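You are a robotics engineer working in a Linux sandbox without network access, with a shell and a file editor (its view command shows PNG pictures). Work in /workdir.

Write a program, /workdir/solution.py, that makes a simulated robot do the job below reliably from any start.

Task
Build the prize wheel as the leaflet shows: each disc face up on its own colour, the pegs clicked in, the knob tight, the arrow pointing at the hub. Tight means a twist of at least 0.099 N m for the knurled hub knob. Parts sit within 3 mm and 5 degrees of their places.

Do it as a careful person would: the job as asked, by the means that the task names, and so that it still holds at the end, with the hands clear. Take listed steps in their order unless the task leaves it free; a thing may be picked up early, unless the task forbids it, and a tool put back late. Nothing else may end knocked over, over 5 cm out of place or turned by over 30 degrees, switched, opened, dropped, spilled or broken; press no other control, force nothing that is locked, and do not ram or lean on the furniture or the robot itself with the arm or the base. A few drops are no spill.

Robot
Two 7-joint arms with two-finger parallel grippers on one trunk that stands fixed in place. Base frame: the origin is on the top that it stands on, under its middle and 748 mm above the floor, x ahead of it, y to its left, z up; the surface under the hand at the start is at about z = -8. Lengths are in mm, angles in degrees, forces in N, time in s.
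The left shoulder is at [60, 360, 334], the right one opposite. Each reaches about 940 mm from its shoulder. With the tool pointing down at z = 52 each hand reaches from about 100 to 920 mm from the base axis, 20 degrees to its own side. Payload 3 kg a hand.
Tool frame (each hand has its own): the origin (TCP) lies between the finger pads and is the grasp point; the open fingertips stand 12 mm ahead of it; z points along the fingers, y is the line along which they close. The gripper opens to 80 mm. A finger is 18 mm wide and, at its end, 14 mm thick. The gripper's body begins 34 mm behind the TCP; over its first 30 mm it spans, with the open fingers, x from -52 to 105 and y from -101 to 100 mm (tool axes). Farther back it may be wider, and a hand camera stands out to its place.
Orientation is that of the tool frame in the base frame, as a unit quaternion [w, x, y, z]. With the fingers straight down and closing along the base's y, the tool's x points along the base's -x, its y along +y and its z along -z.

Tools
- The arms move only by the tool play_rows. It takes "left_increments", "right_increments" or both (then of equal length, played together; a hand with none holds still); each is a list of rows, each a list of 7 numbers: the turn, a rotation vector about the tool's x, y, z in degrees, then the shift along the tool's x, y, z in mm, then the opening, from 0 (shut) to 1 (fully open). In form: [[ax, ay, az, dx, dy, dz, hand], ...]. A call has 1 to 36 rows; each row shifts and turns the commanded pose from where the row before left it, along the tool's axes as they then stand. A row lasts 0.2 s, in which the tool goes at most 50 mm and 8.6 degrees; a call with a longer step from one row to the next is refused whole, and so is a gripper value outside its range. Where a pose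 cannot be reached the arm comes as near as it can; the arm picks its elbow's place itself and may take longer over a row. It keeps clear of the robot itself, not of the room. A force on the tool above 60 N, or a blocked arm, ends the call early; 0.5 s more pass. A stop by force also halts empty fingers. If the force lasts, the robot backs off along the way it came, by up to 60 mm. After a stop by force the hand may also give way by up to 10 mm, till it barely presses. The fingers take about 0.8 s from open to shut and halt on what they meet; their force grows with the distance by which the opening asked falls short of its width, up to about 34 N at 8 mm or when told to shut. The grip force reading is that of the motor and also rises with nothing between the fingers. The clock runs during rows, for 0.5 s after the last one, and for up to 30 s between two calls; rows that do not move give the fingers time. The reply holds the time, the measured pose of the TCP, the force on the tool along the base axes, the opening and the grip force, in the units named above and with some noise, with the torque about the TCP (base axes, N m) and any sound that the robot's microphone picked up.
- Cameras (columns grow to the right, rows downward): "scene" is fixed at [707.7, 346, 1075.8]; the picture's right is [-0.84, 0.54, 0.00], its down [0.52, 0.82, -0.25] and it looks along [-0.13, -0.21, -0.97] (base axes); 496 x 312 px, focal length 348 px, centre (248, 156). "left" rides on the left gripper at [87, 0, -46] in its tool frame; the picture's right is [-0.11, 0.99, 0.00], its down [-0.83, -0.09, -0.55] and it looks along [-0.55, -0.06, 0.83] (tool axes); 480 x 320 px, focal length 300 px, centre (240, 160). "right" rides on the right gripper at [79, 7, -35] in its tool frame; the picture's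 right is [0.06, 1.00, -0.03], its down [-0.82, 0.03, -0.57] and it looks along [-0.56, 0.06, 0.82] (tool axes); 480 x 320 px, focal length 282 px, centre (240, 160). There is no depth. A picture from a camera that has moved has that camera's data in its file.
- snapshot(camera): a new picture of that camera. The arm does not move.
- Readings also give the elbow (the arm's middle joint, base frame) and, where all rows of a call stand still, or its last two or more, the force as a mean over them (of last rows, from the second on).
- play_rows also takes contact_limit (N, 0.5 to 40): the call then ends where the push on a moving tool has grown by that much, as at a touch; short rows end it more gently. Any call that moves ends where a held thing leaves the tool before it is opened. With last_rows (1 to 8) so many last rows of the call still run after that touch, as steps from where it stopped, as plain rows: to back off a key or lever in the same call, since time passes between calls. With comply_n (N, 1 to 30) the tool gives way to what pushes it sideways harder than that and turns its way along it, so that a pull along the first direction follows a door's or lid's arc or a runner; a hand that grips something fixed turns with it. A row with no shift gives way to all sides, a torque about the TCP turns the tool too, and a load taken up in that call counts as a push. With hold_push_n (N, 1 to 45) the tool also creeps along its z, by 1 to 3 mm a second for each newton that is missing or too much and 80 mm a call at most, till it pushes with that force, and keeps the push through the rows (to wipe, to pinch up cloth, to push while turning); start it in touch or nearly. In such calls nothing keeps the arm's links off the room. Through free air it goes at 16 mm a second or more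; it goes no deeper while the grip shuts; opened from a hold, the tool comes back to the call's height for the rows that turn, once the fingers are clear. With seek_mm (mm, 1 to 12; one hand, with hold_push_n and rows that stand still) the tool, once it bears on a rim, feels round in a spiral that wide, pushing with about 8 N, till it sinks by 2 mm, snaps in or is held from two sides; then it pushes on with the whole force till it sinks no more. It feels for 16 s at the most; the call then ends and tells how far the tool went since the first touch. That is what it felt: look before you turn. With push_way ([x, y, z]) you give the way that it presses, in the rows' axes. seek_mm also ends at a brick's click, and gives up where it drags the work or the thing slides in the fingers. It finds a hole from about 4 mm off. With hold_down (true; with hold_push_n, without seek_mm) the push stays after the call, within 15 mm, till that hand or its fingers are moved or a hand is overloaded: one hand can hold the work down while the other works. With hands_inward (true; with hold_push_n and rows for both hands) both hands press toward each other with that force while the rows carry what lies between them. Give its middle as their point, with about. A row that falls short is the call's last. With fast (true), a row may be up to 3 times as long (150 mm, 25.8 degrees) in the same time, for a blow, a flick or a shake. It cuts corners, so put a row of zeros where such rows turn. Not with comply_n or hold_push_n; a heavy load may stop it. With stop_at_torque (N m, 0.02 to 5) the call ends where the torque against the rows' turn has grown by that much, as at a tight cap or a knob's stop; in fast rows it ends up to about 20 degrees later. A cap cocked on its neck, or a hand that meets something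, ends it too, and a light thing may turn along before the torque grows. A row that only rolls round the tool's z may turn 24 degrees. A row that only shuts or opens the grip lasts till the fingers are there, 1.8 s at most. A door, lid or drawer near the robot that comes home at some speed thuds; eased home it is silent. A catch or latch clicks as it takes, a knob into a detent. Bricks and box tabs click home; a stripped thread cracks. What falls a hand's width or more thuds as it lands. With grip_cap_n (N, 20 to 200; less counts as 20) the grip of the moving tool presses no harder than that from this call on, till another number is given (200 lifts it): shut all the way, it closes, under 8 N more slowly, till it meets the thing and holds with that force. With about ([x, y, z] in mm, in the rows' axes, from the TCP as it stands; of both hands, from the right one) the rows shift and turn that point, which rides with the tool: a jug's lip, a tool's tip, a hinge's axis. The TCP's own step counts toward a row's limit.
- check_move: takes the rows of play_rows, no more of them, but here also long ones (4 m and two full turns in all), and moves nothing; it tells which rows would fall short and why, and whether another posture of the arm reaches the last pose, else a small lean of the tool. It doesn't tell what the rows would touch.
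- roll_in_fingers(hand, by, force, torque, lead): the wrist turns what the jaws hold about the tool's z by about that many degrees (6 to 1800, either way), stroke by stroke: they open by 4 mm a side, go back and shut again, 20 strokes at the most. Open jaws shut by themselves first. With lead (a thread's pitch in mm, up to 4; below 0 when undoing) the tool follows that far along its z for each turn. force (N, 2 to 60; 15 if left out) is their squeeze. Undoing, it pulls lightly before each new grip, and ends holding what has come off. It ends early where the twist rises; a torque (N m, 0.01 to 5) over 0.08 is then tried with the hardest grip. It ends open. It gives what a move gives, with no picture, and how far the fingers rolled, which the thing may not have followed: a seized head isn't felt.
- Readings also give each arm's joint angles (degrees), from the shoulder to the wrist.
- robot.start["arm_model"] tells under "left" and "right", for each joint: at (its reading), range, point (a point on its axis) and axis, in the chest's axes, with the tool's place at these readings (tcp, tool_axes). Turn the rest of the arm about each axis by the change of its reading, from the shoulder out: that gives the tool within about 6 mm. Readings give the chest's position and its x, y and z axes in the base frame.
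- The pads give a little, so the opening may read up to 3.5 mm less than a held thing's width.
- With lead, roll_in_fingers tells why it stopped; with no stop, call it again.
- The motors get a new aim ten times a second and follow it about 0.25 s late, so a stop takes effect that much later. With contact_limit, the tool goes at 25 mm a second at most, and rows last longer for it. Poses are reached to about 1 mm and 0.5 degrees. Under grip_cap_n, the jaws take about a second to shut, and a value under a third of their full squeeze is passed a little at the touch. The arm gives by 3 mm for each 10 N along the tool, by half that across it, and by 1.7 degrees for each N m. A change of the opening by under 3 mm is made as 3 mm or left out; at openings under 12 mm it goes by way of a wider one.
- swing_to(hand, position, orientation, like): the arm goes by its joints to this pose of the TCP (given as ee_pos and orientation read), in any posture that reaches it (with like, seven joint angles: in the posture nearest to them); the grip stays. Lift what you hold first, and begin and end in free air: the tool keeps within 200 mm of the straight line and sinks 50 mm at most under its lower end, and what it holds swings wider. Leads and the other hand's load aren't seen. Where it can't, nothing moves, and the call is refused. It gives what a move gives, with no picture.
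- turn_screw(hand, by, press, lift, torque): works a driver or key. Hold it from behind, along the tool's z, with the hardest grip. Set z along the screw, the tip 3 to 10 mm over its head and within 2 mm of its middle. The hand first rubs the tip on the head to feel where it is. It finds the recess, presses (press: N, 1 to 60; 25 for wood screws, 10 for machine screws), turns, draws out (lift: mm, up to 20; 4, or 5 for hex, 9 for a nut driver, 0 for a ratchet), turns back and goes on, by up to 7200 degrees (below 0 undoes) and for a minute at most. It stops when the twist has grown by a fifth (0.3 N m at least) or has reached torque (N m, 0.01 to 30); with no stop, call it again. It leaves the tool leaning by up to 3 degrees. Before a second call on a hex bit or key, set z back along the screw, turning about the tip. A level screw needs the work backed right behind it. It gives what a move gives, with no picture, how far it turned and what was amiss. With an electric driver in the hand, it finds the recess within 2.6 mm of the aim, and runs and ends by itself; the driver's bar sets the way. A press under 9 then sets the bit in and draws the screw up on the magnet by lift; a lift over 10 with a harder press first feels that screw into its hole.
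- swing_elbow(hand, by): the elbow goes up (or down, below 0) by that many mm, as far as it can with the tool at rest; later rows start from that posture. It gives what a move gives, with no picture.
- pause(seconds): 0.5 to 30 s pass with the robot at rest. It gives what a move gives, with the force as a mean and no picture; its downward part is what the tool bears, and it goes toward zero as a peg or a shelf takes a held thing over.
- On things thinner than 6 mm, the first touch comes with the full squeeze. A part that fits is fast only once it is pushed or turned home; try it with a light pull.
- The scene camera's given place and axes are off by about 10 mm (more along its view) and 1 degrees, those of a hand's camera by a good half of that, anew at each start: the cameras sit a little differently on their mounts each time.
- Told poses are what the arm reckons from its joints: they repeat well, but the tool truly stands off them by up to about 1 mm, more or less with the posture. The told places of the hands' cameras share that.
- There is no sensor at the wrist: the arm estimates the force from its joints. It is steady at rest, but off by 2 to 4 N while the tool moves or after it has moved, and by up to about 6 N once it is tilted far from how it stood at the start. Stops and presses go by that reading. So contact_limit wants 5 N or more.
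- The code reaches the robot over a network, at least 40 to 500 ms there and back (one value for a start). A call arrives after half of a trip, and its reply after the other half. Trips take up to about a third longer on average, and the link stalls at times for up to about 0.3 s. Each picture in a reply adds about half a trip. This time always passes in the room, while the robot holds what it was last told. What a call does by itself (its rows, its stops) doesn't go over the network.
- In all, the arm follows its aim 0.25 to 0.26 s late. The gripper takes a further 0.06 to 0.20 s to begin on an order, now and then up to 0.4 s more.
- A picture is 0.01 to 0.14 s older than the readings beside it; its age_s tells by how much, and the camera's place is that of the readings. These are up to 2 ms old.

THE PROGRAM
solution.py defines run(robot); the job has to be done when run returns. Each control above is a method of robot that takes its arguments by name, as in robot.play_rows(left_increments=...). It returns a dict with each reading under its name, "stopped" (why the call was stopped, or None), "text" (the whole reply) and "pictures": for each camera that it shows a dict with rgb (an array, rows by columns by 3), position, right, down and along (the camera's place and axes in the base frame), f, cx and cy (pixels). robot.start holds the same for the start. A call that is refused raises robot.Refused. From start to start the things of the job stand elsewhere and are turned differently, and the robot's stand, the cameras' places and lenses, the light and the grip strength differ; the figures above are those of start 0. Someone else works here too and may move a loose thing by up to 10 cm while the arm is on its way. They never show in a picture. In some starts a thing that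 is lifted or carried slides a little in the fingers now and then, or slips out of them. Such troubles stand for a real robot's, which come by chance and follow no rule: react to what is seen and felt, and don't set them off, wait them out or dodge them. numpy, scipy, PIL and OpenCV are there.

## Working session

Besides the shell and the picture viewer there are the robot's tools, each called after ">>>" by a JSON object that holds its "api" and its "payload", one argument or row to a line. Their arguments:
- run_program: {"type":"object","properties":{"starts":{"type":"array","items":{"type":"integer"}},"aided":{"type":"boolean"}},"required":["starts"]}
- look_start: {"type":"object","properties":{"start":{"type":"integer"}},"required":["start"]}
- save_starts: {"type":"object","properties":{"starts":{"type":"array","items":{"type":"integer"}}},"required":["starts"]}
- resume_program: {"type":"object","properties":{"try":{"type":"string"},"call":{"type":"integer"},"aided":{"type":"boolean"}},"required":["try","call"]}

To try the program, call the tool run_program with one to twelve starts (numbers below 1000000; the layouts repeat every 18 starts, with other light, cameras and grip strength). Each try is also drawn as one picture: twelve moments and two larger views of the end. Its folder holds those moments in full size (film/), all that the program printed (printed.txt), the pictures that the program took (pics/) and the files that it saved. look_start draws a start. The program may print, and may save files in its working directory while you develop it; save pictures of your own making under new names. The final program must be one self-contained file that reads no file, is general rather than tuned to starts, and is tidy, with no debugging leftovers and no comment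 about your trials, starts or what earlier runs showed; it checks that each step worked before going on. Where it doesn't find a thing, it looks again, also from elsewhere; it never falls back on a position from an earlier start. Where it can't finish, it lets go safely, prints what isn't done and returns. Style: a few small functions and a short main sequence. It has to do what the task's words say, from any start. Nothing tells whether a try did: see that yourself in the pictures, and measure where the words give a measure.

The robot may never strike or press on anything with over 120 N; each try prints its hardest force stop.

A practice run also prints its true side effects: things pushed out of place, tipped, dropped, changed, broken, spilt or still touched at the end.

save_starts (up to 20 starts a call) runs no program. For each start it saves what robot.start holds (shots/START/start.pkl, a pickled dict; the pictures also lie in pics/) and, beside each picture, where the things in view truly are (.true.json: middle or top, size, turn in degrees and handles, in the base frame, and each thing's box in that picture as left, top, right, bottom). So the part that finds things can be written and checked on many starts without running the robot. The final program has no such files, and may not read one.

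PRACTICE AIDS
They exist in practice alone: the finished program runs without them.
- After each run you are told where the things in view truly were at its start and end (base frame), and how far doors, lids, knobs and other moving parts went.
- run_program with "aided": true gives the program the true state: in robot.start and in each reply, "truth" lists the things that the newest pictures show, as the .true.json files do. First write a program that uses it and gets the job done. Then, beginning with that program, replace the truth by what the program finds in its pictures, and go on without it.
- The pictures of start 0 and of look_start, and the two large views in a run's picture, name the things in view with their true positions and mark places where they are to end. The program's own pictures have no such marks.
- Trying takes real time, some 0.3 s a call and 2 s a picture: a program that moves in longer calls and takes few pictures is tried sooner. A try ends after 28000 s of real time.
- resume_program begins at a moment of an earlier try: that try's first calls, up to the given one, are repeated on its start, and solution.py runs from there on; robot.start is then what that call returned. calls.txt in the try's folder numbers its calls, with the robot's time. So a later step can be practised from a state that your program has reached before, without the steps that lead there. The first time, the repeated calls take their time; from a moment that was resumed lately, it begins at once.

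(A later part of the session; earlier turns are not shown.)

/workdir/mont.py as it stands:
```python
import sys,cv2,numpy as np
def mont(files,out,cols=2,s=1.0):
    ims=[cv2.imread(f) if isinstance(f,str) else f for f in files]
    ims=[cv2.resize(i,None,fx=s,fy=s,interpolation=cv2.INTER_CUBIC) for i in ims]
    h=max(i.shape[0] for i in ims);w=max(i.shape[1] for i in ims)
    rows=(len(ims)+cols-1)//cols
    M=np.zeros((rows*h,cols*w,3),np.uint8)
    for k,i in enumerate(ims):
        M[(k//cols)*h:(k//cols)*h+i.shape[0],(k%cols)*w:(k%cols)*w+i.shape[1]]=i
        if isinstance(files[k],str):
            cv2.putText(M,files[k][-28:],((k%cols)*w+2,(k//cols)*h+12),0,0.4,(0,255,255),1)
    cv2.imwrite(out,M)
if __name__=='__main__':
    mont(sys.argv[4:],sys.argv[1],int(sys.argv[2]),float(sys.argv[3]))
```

```bash
cd /workdir; ls; wc -l src/*; cat src/a_geom.py src/b_kin.py
```

```text
crop.py
ex
fix0l.pkl
fix0r.pkl
k1.py
m1.py
m2.py
m3.py
m4.py
meas.py
mont.py
off.py
par.sh
pics
runs
shots
solution.py
src
start0
t1.py
t2.py
t3.py
t4.py
t5.py
t6.py
t7.py
t8.py
v
  149 src/a_geom.py
   38 src/b_kin.py
  109 src/c_parts.py
  223 src/d_vision.py
  519 total
import functools
import itertools
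from dataclasses import dataclass, replace

import cv2
import numpy as np
from scipy import ndimage
from scipy.optimize import least_squares
from scipy.spatial.transform import Rotation

X, Y, Z = np.eye(3)


# ---------------------------------------------------------------- geometry

def unit(v):
    return v / (np.linalg.norm(v, axis=-1, keepdims=True) + 1e-12)


def shift(*offset):
    """Poses are 4 x 4 matrices; this one only shifts."""
    pose = np.eye(4)
    pose[:3, 3] = np.hstack(offset)
    return pose


def turn(degrees):
    """The pose that only turns, by a rotation vector."""
    pose = np.eye(4)
    pose[:3, :3] = cv2.Rodrigues(np.radians(np.asarray(degrees, float)))[0]
    return pose


def turn_of(pose):
    return Rotation.from_matrix(pose[:3, :3]).as_rotvec(degrees=True)


def inverse(pose):
    return np.linalg.inv(pose)


def moved(pose, points):
    return np.asarray(points) @ pose[:3, :3].T + pose[:3, 3]


def polar(radius, degrees):
    angle = np.radians(degrees)
    return np.stack([radius * np.cos(angle), radius * np.sin(angle)], -1)


def bearing_of(v):
    return np.degrees(np.arctan2(v[1], v[0]))


def at_height(xy, z):
    xy = np.asarray(xy, float)
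    return np.concatenate([xy, 0 * xy[..., :1] + z], -1)


class Circle:
    def __init__(self, radius, centre=(0, 0)):
        self.radius, self.centre = radius, np.array(centre, float)

    def distance(self, xy):
        return np.hypot(xy[..., 0] - self.centre[0], xy[..., 1] - self.centre[1]) - self.radius

    def rim(self, gap):
        """Points round the outline, and the outward normals there."""
        normal = polar(1, np.linspace(0, 360, int(2 * np.pi * self.radius / gap) + 2, endpoint=False))
        return self.centre + self.radius * normal, normal

    def corners(self, eye):
        """Where an upright wall on this outline shows an upright edge to the eye."""
        away = eye - self.centre
        spread = np.degrees(np.arccos(min(1, self.radius / (np.linalg.norm(away) + 1e-9))))
        normal = polar(1, bearing_of(away) + np.array([-spread, spread]))
        return self.centre + self.radius * normal, normal


class Polygon:
    def __init__(self, points):
        self.points = np.array(points, float)
        self.sides = np.roll(self.points, -1, 0) - self.points
        self.normals = unit(self.sides)[:, ::-1] * [1, -1]

    def distance(self, xy):
        x, y = xy[..., :1] - self.points[:, 0], xy[..., 1:] - self.points[:, 1]
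        dx, dy = self.sides.T
        along = np.clip((x * dx + y * dy) / (dx ** 2 + dy ** 2), 0, 1)
        gap = np.sqrt(((x - along * dx) ** 2 + (y - along * dy) ** 2).min(-1))
        crossings = (((y >= 0) != (y >= dy)) & ((x * dy - y * dx) * dy < 0)).sum(-1)
        return np.where(crossings % 2, -gap, gap)

    def rim(self, gap):
        ends = np.r_[0, np.cumsum(np.linalg.norm(self.sides, axis=1))]
        place = np.interp(np.arange(gap / 2, ends[-1], gap), ends, np.arange(len(ends)))
        side = place.astype(int)
        return self.points[side] + (place - side)[:, None] * self.sides[side], self.normals[side]

    def corners(self, eye):
        before = np.roll(self.normals, 1, 0)
        sharp = (before * self.normals).sum(1) < .3
        return self.points[sharp], unit(before + self.normals)[sharp]


def square(side):
    return rectangle(-side / 2, side / 2, -side / 2, side / 2)


def rectangle(x0, x1, y0, y1):
    return Polygon([(x0, y0), (x1, y0), (x1, y1), (x0, y1)])


class Prism:
    """An upright piece of a part: an outline, maybe with a hole, between two heights.

    Its edges are looked for in pictures at points a gap apart; with no gap, they are not.
    """

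    def __init__(self, outline, foot, top, hole=None, gap=None):
        self.outline, self.foot, self.top, self.hole, self.gap = outline, foot, top, hole, gap

    def distance(self, points):
        flat = self.outline.distance(points[..., :2])
        if self.hole:
            flat = np.maximum(flat, -self.hole.distance(points[..., :2]))
        tall = np.maximum(self.foot - points[..., 2], points[..., 2] - self.top)
        return np.where(np.minimum(flat, tall) > 0, np.hypot(flat, tall), np.maximum(flat, tall))

    def skin(self, gap=6):
        """Points on its walls."""
        xy = np.vstack([self.outline.rim(gap)[0], self.outline.corners(1e3 * X[:2])[0]])
        heights = np.linspace(self.foot, self.top, int(self.top - self.foot) // 20 + 2)
        return np.vstack([at_height(xy, z) for z in heights])

    def edges(self, eye):
        """Rows of point, tangent, outward direction and whether it is a contour to the eye."""
        rows = []
        for outline, sign in [(self.outline, 1)] + [(self.hole, -1)] * bool(self.hole):
            xy, normal = outline.rim(self.gap)
            wall_seen = ((eye[:2] - xy) * normal).sum(1) * sign > 0
            for z, up in (self.top, 1), (self.foot, -1):
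                contour = wall_seen != ((eye[2] - z) * up > 0)
                rows.append(np.column_stack([at_height(xy, z), at_height(normal[:, ::-1] * [-1, 1], 0),
                                             at_height(sign * normal, up), contour]))
        heights = np.arange(self.foot + self.gap / 2, self.top, self.gap)
        for xy, normal in zip(*self.outline.corners(eye[:2])):
            rows.append(np.reshape([[*xy, z, 0, 0, 1, *normal, 0, True] for z in heights], (-1, 10)))
        return np.vstack(rows)


class Joints:
    """One arm's kinematics, from the model that the robot gives."""

    def __init__(self, model, chest):
        self.zero = np.array(model["at"])
        self.low, self.high = np.array(model["range"]).T
        self.points = moved(chest, model["point"])
        self.axes = unit(np.array(model["axis"]) @ chest[:3, :3].T)
        self.tool = chest @ shift(model["tcp"])
        self.tool[:3, :3] = chest[:3, :3] @ Rotation.from_matrix(np.transpose(model["tool_axes"])).as_matrix()

    def forward(self, angles):
        """The tool's pose, and each joint's place and axis."""
        pose, points, axes = np.eye(4), [], []
        for point, axis, angle in zip(self.points, self.axes, angles - self.zero):
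            points.append(moved(pose, point))
            axes.append(pose[:3, :3] @ axis)
            step = turn(axis * angle)
            step[:3, 3] = point - step[:3, :3] @ point
            pose = pose @ step
        return pose @ self.tool, np.array(points), np.array(axes)

    def solve(self, goal, angles, margin=6):
        """Joint angles near the given ones that reach the goal with the elbow up, or None."""
        angles = np.array(angles, float)
        for step in range(40):
            pose, points, axes = self.forward(angles)
            error = np.r_[(goal - pose)[:3, 3] / 5, turn_of(goal @ inverse(pose))]
            if step > 3 and np.linalg.norm(error) < .1:
                return angles
            jacobian = np.c_[np.radians(np.cross(axes, pose[:3, 3] - points)) / 5, axes].T
            pull = np.clip(angles, self.low + 2 * margin, self.high - 2 * margin) - angles
            pull[2] -= .3 * angles[2] * (step < 12)
            change = pull + np.linalg.solve(jacobian.T @ jacobian + 1e-3 * np.eye(7), jacobian.T @ (error - jacobian @ pull))
            angles = np.clip(angles + change / max(1, abs(change).max() / 25), self.low + margin, self.high - margin)
        return None
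```

```bash
cd /workdir; cat src/c_parts.py src/d_vision.py
```

```text
# ---------------------------------------------------------------- the kit

CHROMA = 2


def colour(rgb):
    soft = 120 * np.log(rgb + 20)
    return soft + CHROMA * (soft - soft.mean(-1, keepdims=True))


def whiteness(rgb):
    return rgb.min(-1, keepdims=True)


def darkness(rgb):
    return -rgb.max(-1, keepdims=True)


def brassiness(rgb):
    return 150 * (rgb[..., :1] - rgb[..., 2:]) / (rgb[..., :1] + rgb[..., 2:] + 15)


def spun(step, full=360):
    return [turn(Z * angle) for angle in np.arange(0, full, step)]


@dataclass(eq=False)
class Part:
    """A kind of thing at its nominal size.

    rests are the poses in which it can lie on a level top. tone turns a picture into one in which
    the part's outline shows: a single channel in which the part is the brighter side, or colours.
    """
    name: str
    prisms: list
    rests: list
    tone: callable = colour
    paint: callable = None

    def __post_init__(self):
        self.skin = np.vstack([prism.skin() for prism in self.prisms])
        self.radius = np.linalg.norm(self.skin, axis=1).max()


@dataclass(eq=False)
class Thing:
    """A part where it is. load holds the things that sit on it."""
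    part: Part
    pose: np.ndarray
    size: float = 1
    load: tuple = ()

    @property
    def place(self):
        return self.pose[:3, 3]

    @property
    def tilt(self):
        return np.degrees(np.arccos(np.clip(self.pose[2, 2], -1, 1)))

    def at(self, points):
        return moved(self.pose, self.size * np.asarray(points))

    def local(self, points):
        return (points - self.place) @ self.pose[:3, :3] / self.size

    def after(self, motion):
        return replace(self, pose=motion @ self.pose, load=tuple(thing.after(motion) for thing in self.load))

    def distance(self, points):
        local = self.local(points)
        own = [self.size * prism.distance(local) for prism in self.part.prisms]
        return np.min(own + [thing.distance(points) for thing in self.load], 0)

    def edges(self, eye):
        """The rows of Prism.edges that can be seen from there."""
        rows = np.vstack([prism.edges(self.local(eye)) for prism in self.part.prisms if prism.gap])
        if self.part.tone is not colour:
            rows = rows[rows[:, 9] > 0]
        points = self.at(rows[:, :3])[:, None]
        rays = points + unit(eye - points) * np.geomspace(.6, 50, 14)[:, None]
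        return rows[self.distance(rays).min(1) > -.1]


RINGS = polar(64, np.arange(0, 360, 60))
SOCKETS = polar(94, np.arange(30, 360, 60))
CORNER = np.array([98., 98.])
ARROW_SIDE = np.vstack([(54.5, .3), polar(13, np.linspace(46, 142, 6)), (-35.7, 13)])

STAND = Part("stand", [Prism(square(240), -18, 0, gap=8), Prism(Circle(6), 0, 57), Prism(Circle(17, CORNER), 0, 12)],
             [shift(0, 0, 18) @ pose for pose in spun(2.5, 90)], darkness)
SPINDLE = Part("spindle", [Prism(Circle(6), 0, 48, gap=2), Prism(Circle(3.7), 48, 57, gap=1)], [np.eye(4)])
MORTISE = Part("post's socket", [Prism(Circle(17), 0, 12, square(16.6), gap=2)], spun(10, 90))
WHEEL = Part("wheel", [Prism(Circle(105), -8, 0), Prism(Circle(17), 0, 28)]
             + [Prism(Circle(25.7, xy), 0, 4, Circle(22.7, xy), gap=7) for xy in RINGS]
             + [Prism(Circle(7.2, xy), 0, 8.4) for xy in SOCKETS],
             [shift(0, 0, 8) @ pose for pose in spun(5, 60)], whiteness)
BEARING = Part("bearing", [Prism(Circle(27), 0, 12, Circle(6.4), gap=3)], [np.eye(4)])
KNOB = Part("knob", [Prism(Circle(15.7), 0, 14, gap=2), Prism(Circle(12.6), 14, 17)], [np.eye(4)], brassiness)
DISC = Part("disc", [Prism(Circle(21.8), 0, 14.5, gap=3)], [np.eye(4)])
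PEG = Part("peg", [Prism(Circle(6), -9, 16, gap=1.6), Prism(Circle(2.5), -16.6, -9, gap=1.2)],
           [shift(0, 0, 17)] + [shift(0, 0, 6) @ pose @ turn(90 * Y) for pose in spun(15)])
POST = Part("post", [Prism(square(16), 0, 60, gap=4), Prism(square(10), 60, 74, gap=2.5)], spun(10, 90))
ARROW = Part("arrow", [Prism(Polygon(np.vstack([ARROW_SIDE, ARROW_SIDE[::-1] * [1, -1]])), 0, 12, square(10.5), gap=3.5)],
             spun(6))
BOARD = Part("board", [Prism(rectangle(-160, 160, -120, 120), 0, 12, gap=10)], spun(2, 180))
HOLDER = Part("peg holder", [Prism(Circle(8.5), 0, 8.6, Circle(3.5), gap=2)], [np.eye(4)])


# ---------------------------------------------------------------- vision

class Lens:
    """How a hand's camera truly sits, against where it is told to be."""
    error = np.eye(4)


class View:
    """A picture from a hand's camera. blockers are clouds of points that stand in its way."""

    def __init__(self, picture, lens, blockers):
        self.rgb = picture["rgb"].astype(np.float32)
        self.lens, self.focal = lens, picture["f"]
        self.intrinsics = np.array([[self.focal, 0, picture["cx"] - .5], [0, self.focal, picture["cy"] - .5], Z])
        self.told = shift(picture["position"])
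        self.told[:3, :3] = Rotation.from_matrix(np.c_[picture["right"], picture["down"], picture["along"]]).as_matrix()
        self.free = np.zeros(self.rgb.shape[:2], np.float32)
        self.free[3:-3, 3:-3] = 1
        for cloud in blockers:
            hull = cv2.convexHull(self.pixels(cloud).astype(np.int32))
            cv2.fillConvexPoly(self.free, hull, 0)
            cv2.polylines(self.free, [hull], True, 0, 9)

    @property
    def pose(self):
        return self.told @ self.lens.error

    def pixels(self, points, change=np.eye(4)):
        matrix = self.intrinsics @ inverse(self.pose @ change)[:3]
        return cv2.perspectiveTransform(points.reshape(1, -1, 3), matrix).reshape(*points.shape[:-1], 2)

    def outline(self, thing):
        """Points on the thing's edges in sight, their pixels, the outward normals there, and their weights."""
        rows = thing.edges(self.pose[:3, 3])
        pixels, along, out = (self.pixels(thing.at(rows[:, :3] + .1 * step)) for step in (0, rows[:, 3:6], rows[:, 6:9]))
        normals = unit(along - pixels)[:, ::-1] * [1, -1]
        normals *= np.sign(((out - pixels) * normals).sum(1, keepdims=True))
        return rows[:, :3], pixels, normals, np.linalg.norm(along - pixels, axis=1) * (CREASE + (1 - CREASE) * rows[:, 9])

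    @functools.lru_cache(32)
    def toned(self, tone):
        return blurred(tone(self.rgb), .6)

    @functools.lru_cache(64)
    def field(self, tone, blur):
        """For each pixel: how a sharp edge there runs, whatever its contrast, and whether it is in sight."""
        down, right = np.gradient(blurred(self.toned(tone), .7) - blurred(self.toned(tone), 4), axis=(0, 1))
        slope = (right + 1j * down).astype(np.complex64)
        run = (slope * (slope if tone is colour else -abs(slope))).mean(-1)
        field = blurred(np.dstack([run.real, run.imag, (abs(slope) ** 2).mean(-1)]), blur)
        field[..., 2] = ndimage.maximum_filter(field[..., 2], int(2 * blur) * 2 + 3) + FAINT / blur
        return field * (self.free / field[..., 2])[..., None]


FAINT, CREASE, RING = 8, .5, .7


def blurred(image, spread):
    return cv2.GaussianBlur(image, (0, 0), spread).reshape(image.shape)


def sample(image, pixels):
    flat = pixels.reshape(-1, pixels.shape[-2], 2).astype(np.float32)
    return cv2.remap(image, flat, None, cv2.INTER_LINEAR).reshape(*pixels.shape[:-1], -1)


def support(thing, views, offsets=np.zeros(3), blur=0):
    """The share of the thing's edges that the views bear out, if it is shifted by each offset; blur is in mm."""
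    total = count = full = 0
    for view in views:
        points, _, normals, weights = view.outline(thing)
        run = weights * (normals @ [1, 1j]) ** (2 if thing.part.tone is colour else 1)
        spread = np.clip(round(blur * view.focal / np.linalg.norm(view.pose[:3, 3] - thing.place)), .7, 6)
        shifted = (np.tile(offsets, len(points)) + thing.at(points).ravel()).reshape(*offsets.shape[:-1], -1, 3)
        field = sample(view.field(thing.part.tone, spread), view.pixels(shifted)).reshape(*offsets.shape[:-1], -1)
        total = total + field @ np.c_[run.real, run.imag, 0 * run.real].astype(np.float32).ravel()
        count, full = count + field[..., 2::3] @ weights, max(full, weights.sum())
    return total / (np.maximum(count, .6 * full) + .1 * full)


def painted(thing, views):
    """How surely the thing has its part's colour, judged just inside its outline."""
    colours = []
    for view in views:
        _, pixels, normals, _ = view.outline(thing)
        inside = pixels - 3 * normals
        colours.append(sample(view.rgb, inside)[sample(view.free, inside)[:, 0] > .5])
    colours = np.vstack(colours)
    return min(1, (thing.part.paint(colours).mean() / .5) ** 2) if len(colours) else 0


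def certainty(thing, views):
    """The thing's support, less what any long straight edge would give it."""
    scores = support(thing, views, np.vstack([np.zeros(3), at_height(polar(16, np.arange(0, 360, 6)), 0)]))
    score = scores[0] - RING * max(0, np.minimum(scores[1:31], scores[31:]).max())
    return score * painted(thing, views) if thing.part.paint else score


def search(guesses, views, reach, step):
    """Shift each guess over a level grid; gives the support and the thing wherever it peaks, the best first."""
    grid = np.arange(-(reach // step), reach // step + 1) * step
    offsets = at_height(np.stack(np.meshgrid(grid, grid), -1), 0)
    found = []
    for guess in guesses:
        seeing = [view for view in views if sample(view.free, view.pixels(guess.place + offsets)).any()]
        if seeing:
            scores = support(guess, seeing, offsets, step / 2)
            peaks = (scores == ndimage.maximum_filter(scores, 5)) & (scores > max(.12, .7 * scores.max()))
            found += [(score, guess.after(shift(offset))) for score, offset in zip(scores[peaks], offsets[peaks])]
    return sorted(found, key=lambda pair: -pair[0])


def apart(found, gap, rivals=1):
    """Of things that stand closer together than the gap, keep only the first few."""
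    kept = []
    for score, thing in found:
        if sum(np.linalg.norm((thing.place - other.place)[:2]) < gap for other in kept) < rivals:
            kept.append(thing)
            yield score, thing


def match(thing, view, width):
    """Pair the thing's edges with the picture's edges up to width pixels from them."""
    points, pixels, normals, _ = view.outline(thing)
    steps = np.arange(-width - 1.25, width + 1.3, .25)
    across = pixels[:, None] + normals[:, None] * steps[:, None]
    tone = view.toned(thing.part.tone)
    profile = np.mean([sample(tone, across + k * normals[:, None, ::-1] * [1, -1]) for k in (-1, 0, 1)], 0)
    fall = ndimage.uniform_filter1d(profile[:, :-6] - profile[:, 6:], 3, 1)
    fall = np.sqrt((fall ** 2).mean(-1)) if thing.part.tone is colour else fall[..., 0]
    steps, before, here, after = steps[4:-4], fall[:, :-2], fall[:, 1:-1], fall[:, 2:]
    peaks = here * (here >= before) * (here > after)
    best = np.arange(len(points)), (peaks * np.exp(-(steps / width) ** 2)).argmax(1)
    offset = steps[best[1]] + .125 * (after - before)[best] / np.maximum((2 * here - before - after)[best], 1e-6)
    good = (peaks[best] > 2.5) & (sample(view.free, across).min((1, 2)) > .5)
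    return view, points[good], (pixels + normals * offset[:, None])[good], normals[good]


def adjust(thing, matches, slack, tolerance):
    """Move the thing onto its matched edges.

    slack tells how far each of these is likely to be off: x, y, z (mm), the turns about them (degrees)
    and, if given, the size (percent) and the same six of the camera.
    """
    matches = [entry for entry in matches if len(entry[1])]
    if not matches:
        return thing
    slack = np.r_[slack, np.zeros(13 - len(slack)), .5]
    free = np.flatnonzero(slack)

    def changed(values):
        d = np.zeros(14)
        d[free] = values * slack[free]
        new = thing.after(shift(thing.place + d[:3]) @ turn(d[3:6]) @ shift(-thing.place))
        return replace(new, size=thing.size * (1 + d[6] / 100)), shift(d[7:10]) @ turn(d[10:13]), d[13]

    def misses(values):
        new, camera, swell = changed(values)
        return np.concatenate([((view.pixels(new.at(points), camera) - pixels) * normals).sum(1) + swell
                               for view, points, pixels, normals in matches])

    values, steps = np.zeros(len(free)), np.eye(len(free))
    for _ in range(2):
        miss = misses(values)
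        slopes = np.array([misses(values + 1e-3 * step) - miss for step in steps]) / 1e-3
        miss -= values @ slopes
        for _ in range(6):
            weighted = slopes / (tolerance ** 2 + (miss + values @ slopes) ** 2) * .5
            values = -np.linalg.solve(weighted @ slopes.T + steps, weighted @ miss)
    new, camera, _ = changed(values)
    lens = matches[0][0].lens
    lens.error = lens.error @ camera
    return new


def fit(thing, views, slack, widths=(5, 4, 3, 2, 1.5)):
    for width in widths:
        thing = adjust(thing, [match(thing, view, width) for view in views], slack, width / 3)
    return thing


def hunt(part, size, views, places, reach, step, slack, tries=3):
    """Search for the part resting at or beside the places and fit the best guesses; gives them as search does."""
    guesses = [Thing(part, shift(place + (size - 1) * rest[:3, 3]) @ rest, size) for place in places for rest in part.rests]
    likely = itertools.islice(apart(search(guesses, views, reach, step), 18, 3), tries)
    fitted = [fit(thing, views, slack) for _, thing in likely]
    return list(apart(sorted([(certainty(thing, views), thing) for thing in fitted], key=lambda pair: -pair[0]), 11))


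def along_sight(view, point, shifts):
    return [point + unit(point - view.pose[:3, 3]) * by for by in shifts]


def calibrate(wheel, views, size_slack):
    """Find how the camera sits on its hand from views of the wheel, and with it the wheel's true pose."""
    matches = []
    for view in views:
        guesses = [wheel.after(shift(place - wheel.place)) for place in along_sight(view, wheel.place, range(-60, 61, 6))]
        alone = fit(search(guesses, [view], 36, 3)[0][1], [view], (9, 9, 9, 2, 2, 3))
        if support(alone, [view]) > .4:
            matches.append(match(alone, view, 2))
    if len(matches) < 3:
        return None
    slack = (20, 20, 20, 0, 0, 3, size_slack, 8, 8, 15, .7, .7, .7)
    for tolerance in 20, 3, 1:
        wheel = adjust(wheel, matches, slack, tolerance)
    return fit(wheel, views, slack, (2, 1.5))


def paints_of(wheel, views):
    """For each field of the wheel, a function that tells which pixels have its colour."""
    spots = wheel.at(at_height(RINGS[:, None] + polar(12, np.arange(0, 360, 20)), 0))
    fields = np.median(np.concatenate([sample(view.rgb, view.pixels(spots)) for view in views], 1), 1)
    hues, strengths, _ = cv2.cvtColor(fields[None], cv2.COLOR_RGB2HSV)[0].T

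    def paint(index, colours):
        hue, strength, _ = cv2.cvtColor(colours[None], cv2.COLOR_RGB2HSV)[0].T
        off = abs((hue[:, None] - hues + 180) % 360 - 180)
        return (off.argmin(1) == index) & (off[:, index] < 35) & (strength > .7 * strengths[index] ** 3)

    return hues, [functools.partial(paint, index) for index in range(6)]
```

```bash
cd /workdir; cat ex/hand0.py; cat off.py; cat t1.py
```

```text
import pickle
DOWN = turn(Y*180)
def down(p,yaw=0): return shift(p)@turn(Z*yaw)@DOWN
def frame(p,z,x):
    z=unit(np.array(z,float)); x=np.array(x,float); x=unit(x-z*(x@z)); P=shift(p); P[:3,:3]=np.c_[x,np.cross(z,x),z]; return P
N=[0]
class Hand:
    def __init__(s,robot,side):
        s.robot,s.side=robot,side
        s.read(robot.start); s.aim=s.pose; s.opening=min(80,s.width)
    def read(s,r):
        s.r=r; s.pose=shift(r[s.side+'_ee_pos']); s.pose[:3,:3]=Rotation.from_quat(r[s.side+'_orientation'],scalar_first=True).as_matrix()
        s.angles=np.array(r[s.side+'_joint angles']); s.width=r[s.side+'_gripper_width']
    def call(s,name,tag='',**k):
        r=getattr(s.robot,name)(**k); s.read(r)
        extra={k:v for k,v in r.items() if not k.startswith(('left_','right_','chest','text','time','truth','pictures','left joints','right joints','stopped in')) and v}
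        if tag or extra: print(tag,name,r['time'],r[s.side+'_ee_pos'],'F',r[s.side+'_ft_force'],'M',r[s.side+'_torque'],'w',s.width,r[s.side+'_gripper_force'],{k:str(v)[-60:] if 'stop' not in k else str(v)[24:80] for k,v in extra.items()} or '')
        if name not in('play_rows','pause') or r['stopped'] or 'hold_push_n' in k or 'comply_n' in k or np.linalg.norm((s.aim-s.pose)[:3,3])>3: s.aim=s.pose
        return r
    def play(s,rows,tag='',**k):
        return s.call('play_rows',tag,**{s.side+'_increments':[[float(x) for x in r]+[s.opening/80] for r in rows]},**k)
    def move(s,*goals,step=40,tag='',**k):
        rows=[]; P=s.aim
        for G in goals:
            rv=turn_of(inverse(P)@G); d=(G-P)[:3,3]; n=max(1,int(np.ceil(max(np.linalg.norm(d)/step,np.linalg.norm(rv)/8))))
            for i in range(n):
                Q=shift(d/n)@P@turn(rv/n); rows.append((np.r_[rv/n,P[:3,:3].T@d/n],Q)); P=Q
        for i in range(0,len(rows),36):
            s.aim=rows[i:i+36][-1][1]
            r=s.play([x[0] for x in rows[i:i+36]],tag,**k)
            if r['stopped']: break
        return r
    def fine(s,G):
        s.move(G)
        for i in range(4):
            e=(G-s.pose)[:3,3]
            if np.linalg.norm(e[:2])<.35: break
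            s.move(shift(e*.7)@s.aim)
        print('fine',i,np.round((G-s.pose)[:3,3],1))
    def grip(s,w,tag='',**k):
        s.opening=w; return s.play([np.zeros(6)],tag,**k)
    def push(s,n,tag,rows=5,**k): return s.play([np.zeros(6)]*rows,tag,hold_push_n=n,**k)
    def swing(s,G,like):
        return s.call('swing_to','swing',hand=s.side,position=G[:3,3].tolist(),orientation=Rotation.from_matrix(G[:3,:3]).as_quat(scalar_first=True).tolist(),like=like)
    def snap(s,tag='',cam=None):
        cam=cam or s.side
        s.call('pause',seconds=.5)
        r=s.robot.snapshot(camera=cam); r=dict(s.r,**r)
        cv2.imwrite(f'my_{N[0]:03d}_{cam}_{tag}.png',r['pictures'][cam]['rgb'][...,::-1]); pickle.dump(r,open(f'my_{N[0]:03d}_{cam}_{tag}.pkl','wb')); N[0]+=1
def up(P,d): return shift(Z*d)@P
def travel(s,G,height=None,settle=2):
    if not hasattr(s,'J'): s.J=Joints(s.robot.start['arm_model'][s.side],shift(s.robot.start['chest position']))
    sol=[q for q in (s.J.solve(G,seed) for seed in [s.angles]+[[20,10,0,120,0,50,q7] for q7 in(-150,60)]) if q is not None]
    if not sol: print('unreachable',G[:3,3]); return
    q=min(sol,key=lambda q:np.abs(q-s.angles).max()+2*abs(q[2]))
    A=s.aim; B=G
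    if height is not None: A=up(A,max(0,height-A[2,3])); B=up(B,max(0,height-B[2,3]))
    n=int(max(np.linalg.norm((A-B)[:3,3])/60,np.abs(q-s.angles).max()/15))+1
    path=[A]
    for t in np.linspace(0,1,n+1)[1:-1]:
        P=s.J.forward(s.angles+t*(q-s.angles))[0]; P[:3,3]=(A+t*(B-A))[:3,3]; path.append(P)
    path+=[B,G]
    rows=[]; P=s.aim
    for G in path:
        rv=turn_of(inverse(P)@G); d=(G-P)[:3,3]; n=int(np.ceil(max(np.linalg.norm(d)/65,np.linalg.norm(rv)/22)-1e-3))
        for i in range(n):
            Q=shift(d/n)@P@turn(rv/n); rows.append((np.r_[rv/n,P[:3,:3].T@d/n],Q)); P=Q
    rows+=[(np.zeros(6),P)]*settle
    for i in range(0,len(rows),36):
        s.aim=rows[i:i+36][-1][1]
        r=s.play([x[0] for x in rows[i:i+36]],fast=True)
    e=np.linalg.norm((G-s.pose)[:3,3])
    print('travel',s.side,r['time'],len(rows),'err %.1f %.1f'%(e,np.linalg.norm(turn_of(inverse(G)@s.pose))),s.angles.round().astype(int).tolist(),q.round().astype(int).tolist())
Hand.travel=travel
def mount(s):
    p=s.robot.start['pictures'][s.side]; C=shift(p['position']); C[:3,:3]=np.array([p['right'],p['down'],p['along']]).T
    return inverse(s.pose)@C
def look(s,tg,dist,tag,yaw=0,slant=0):
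    C=shift(tg)@turn(Z*yaw)@turn(-Y*slant)@frame([0,0,dist],-Z,Y)
    G=C@inverse(s.mount); G[:3,:3]=Rotation.from_matrix(G[:3,:3]).as_matrix()
    s.travel(G); snap2(s,tag)
def snap2(s,tag,cam=None):
    cam=cam or s.side
    r=s.robot.snapshot(camera=cam); r=dict(s.r,**r); s.truth=r.get('truth')
    cv2.imwrite(f'my_{N[0]:03d}_{cam}_{tag}.png',r['pictures'][cam]['rgb'][...,::-1]); pickle.dump(r,open(f'my_{N[0]:03d}_{cam}_{tag}.pkl','wb')); N[0]+=1
import glob,pickle,time,sys,os
os.environ['OMP_NUM_THREADS']='1'; os.environ['OPENBLAS_NUM_THREADS']='1'
for f in ('a_geom','b_kin','c_parts','d_vision'): exec(compile(open(f'src/{f}.py').read(),f'src/{f}.py','exec'))
from mont import mont
np.set_printoptions(suppress=True,precision=2,linewidth=200)
DIRS={int(d.split('start')[1]):d for d in glob.glob('runs/009_start*')+glob.glob('runs/010_start*') if os.path.exists(d+'/things.pkl')}
DIRS=dict(sorted(DIRS.items()))
def toolpose(r,side):
    P=shift(r[side+'_ee_pos']); P[:3,:3]=Rotation.from_quat(r[side+'_orientation'],scalar_first=True).as_matrix(); return P
def fing(P,w): return [moved(P,[(x,s*(w/2+y),z) for x in(-10,10) for y,z in((0,12),(14,12),(0,-6),(15,-6),(26,-22),(26,-34))]) for s in(1,-1)]
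def load(k,i,lens):
    r=pickle.load(open(glob.glob(f'{DIRS[k]}/my_{i:03d}*.pkl')[0],'rb')); side,p=list(r['pictures'].items())[0]
    P=toolpose(r,side); v=View(p,lens,fing(P,r[side+'_gripper_width'])); v.r=r; v.tool=P; v.width=r[side+'_gripper_width']; return v
import functools
@functools.cache
def truth(k,n):
    out={}
    for f in sorted(glob.glob(f'{DIRS[k]}/my_*.pkl'))[::-1]:
        for t in pickle.load(open(f,'rb'))['truth']:
            if n in t['name'] and not any(np.linalg.norm(np.array(t['centre'])-c)<8 for c in out): out[tuple(t['centre'])]=t
    return list(out.values())
def draw(things,v,size=320,whole=False,label=''):
    uv=np.vstack([v.outline(t)[1] for t in things]); c=(uv.min(0)+uv.max(0))/2; sc=size/(np.ptp(uv,axis=0).max()*1.4); W=H=size
    if whole: sc=size/320; c=v.intrinsics[:2,2]; W=size*3//2
    o=np.array([W,H])/2
    im=cv2.convertScaleAbs(cv2.warpAffine(v.rgb[...,::-1].copy(),np.c_[np.eye(2)*sc,o-sc*c],(W,H),flags=cv2.INTER_CUBIC),alpha=1.15)
    for p in np.clip((uv-c)*sc+o,-99,9999): cv2.circle(im,(int(p[0]*16),int(p[1]*16)),12,(255,255,0),-1,cv2.LINE_AA,4)
    cv2.putText(im,label,(2,12),0,.42,(0,255,255),1,cv2.LINE_AA)
    return im
def lensvec(l): return np.r_[l.error[:3,3],turn_of(l.error)]
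def cal(k):
    a,b,pose,size=pickle.load(open(f'v/cal{k}.pkl','rb')); R=Lens(); L=Lens(); R.error=a; L.error=b; return R,L,Thing(WHEEL,pose,size)
from off import *
for k in DIRS:
    t0=time.time(); R=Lens(); v=load(k,1,R)
    places=[p for x in(440,540) for y in(-300,-200) for p in along_sight(v,np.array([x,y,5.]),range(-48,49,16))]
    s0,w=hunt(WHEEL,1,[v],places,50,5,(9,9,9,0,0,3))[0]; t1=time.time()
    vs=[load(k,i,R) for i in(1,2,3,6,7)]
    w=calibrate(w,vs,5); t2=time.time()
    t=truth(k,'six')[0]; S=truth(k,'stand')[0]; st=S['size'][0]/240
    table=np.mean([S['foot_top_z'][0],t['foot_top_z'][0]-12*st,t['foot_top_z'][1]-48*st,t['centre'][2]-30*st])
    def pin(w,vs,ss):
        m=[match(w,v,2) for v in vs]; w=w.after(shift(0,0,table+20*st-w.place[2])); sl=(20, 20, 0, 0, 0, 3, ss, 8, 8, 15, .7, .7, .7)
        return fit(adjust(w,m,sl,3),vs,sl,(2,1.5))
    w=pin(w,vs,5)
    L=Lens(); ls=[load(k,i,L) for i in(8,9,10,11)]; w2=pin(calibrate(w,ls,0),ls,0)
    print(k,'%.1f %.1f'%(t1-t0,t2-t1),'size %.3f %.3f'%(w.size,st),w.at([0,0,10])-t['centre'],w2.at([0,0,10])-t['centre'])
    pickle.dump((R.error,L.error,w.pose,w.size),open(f'v/cal{k}.pkl','wb'))
```

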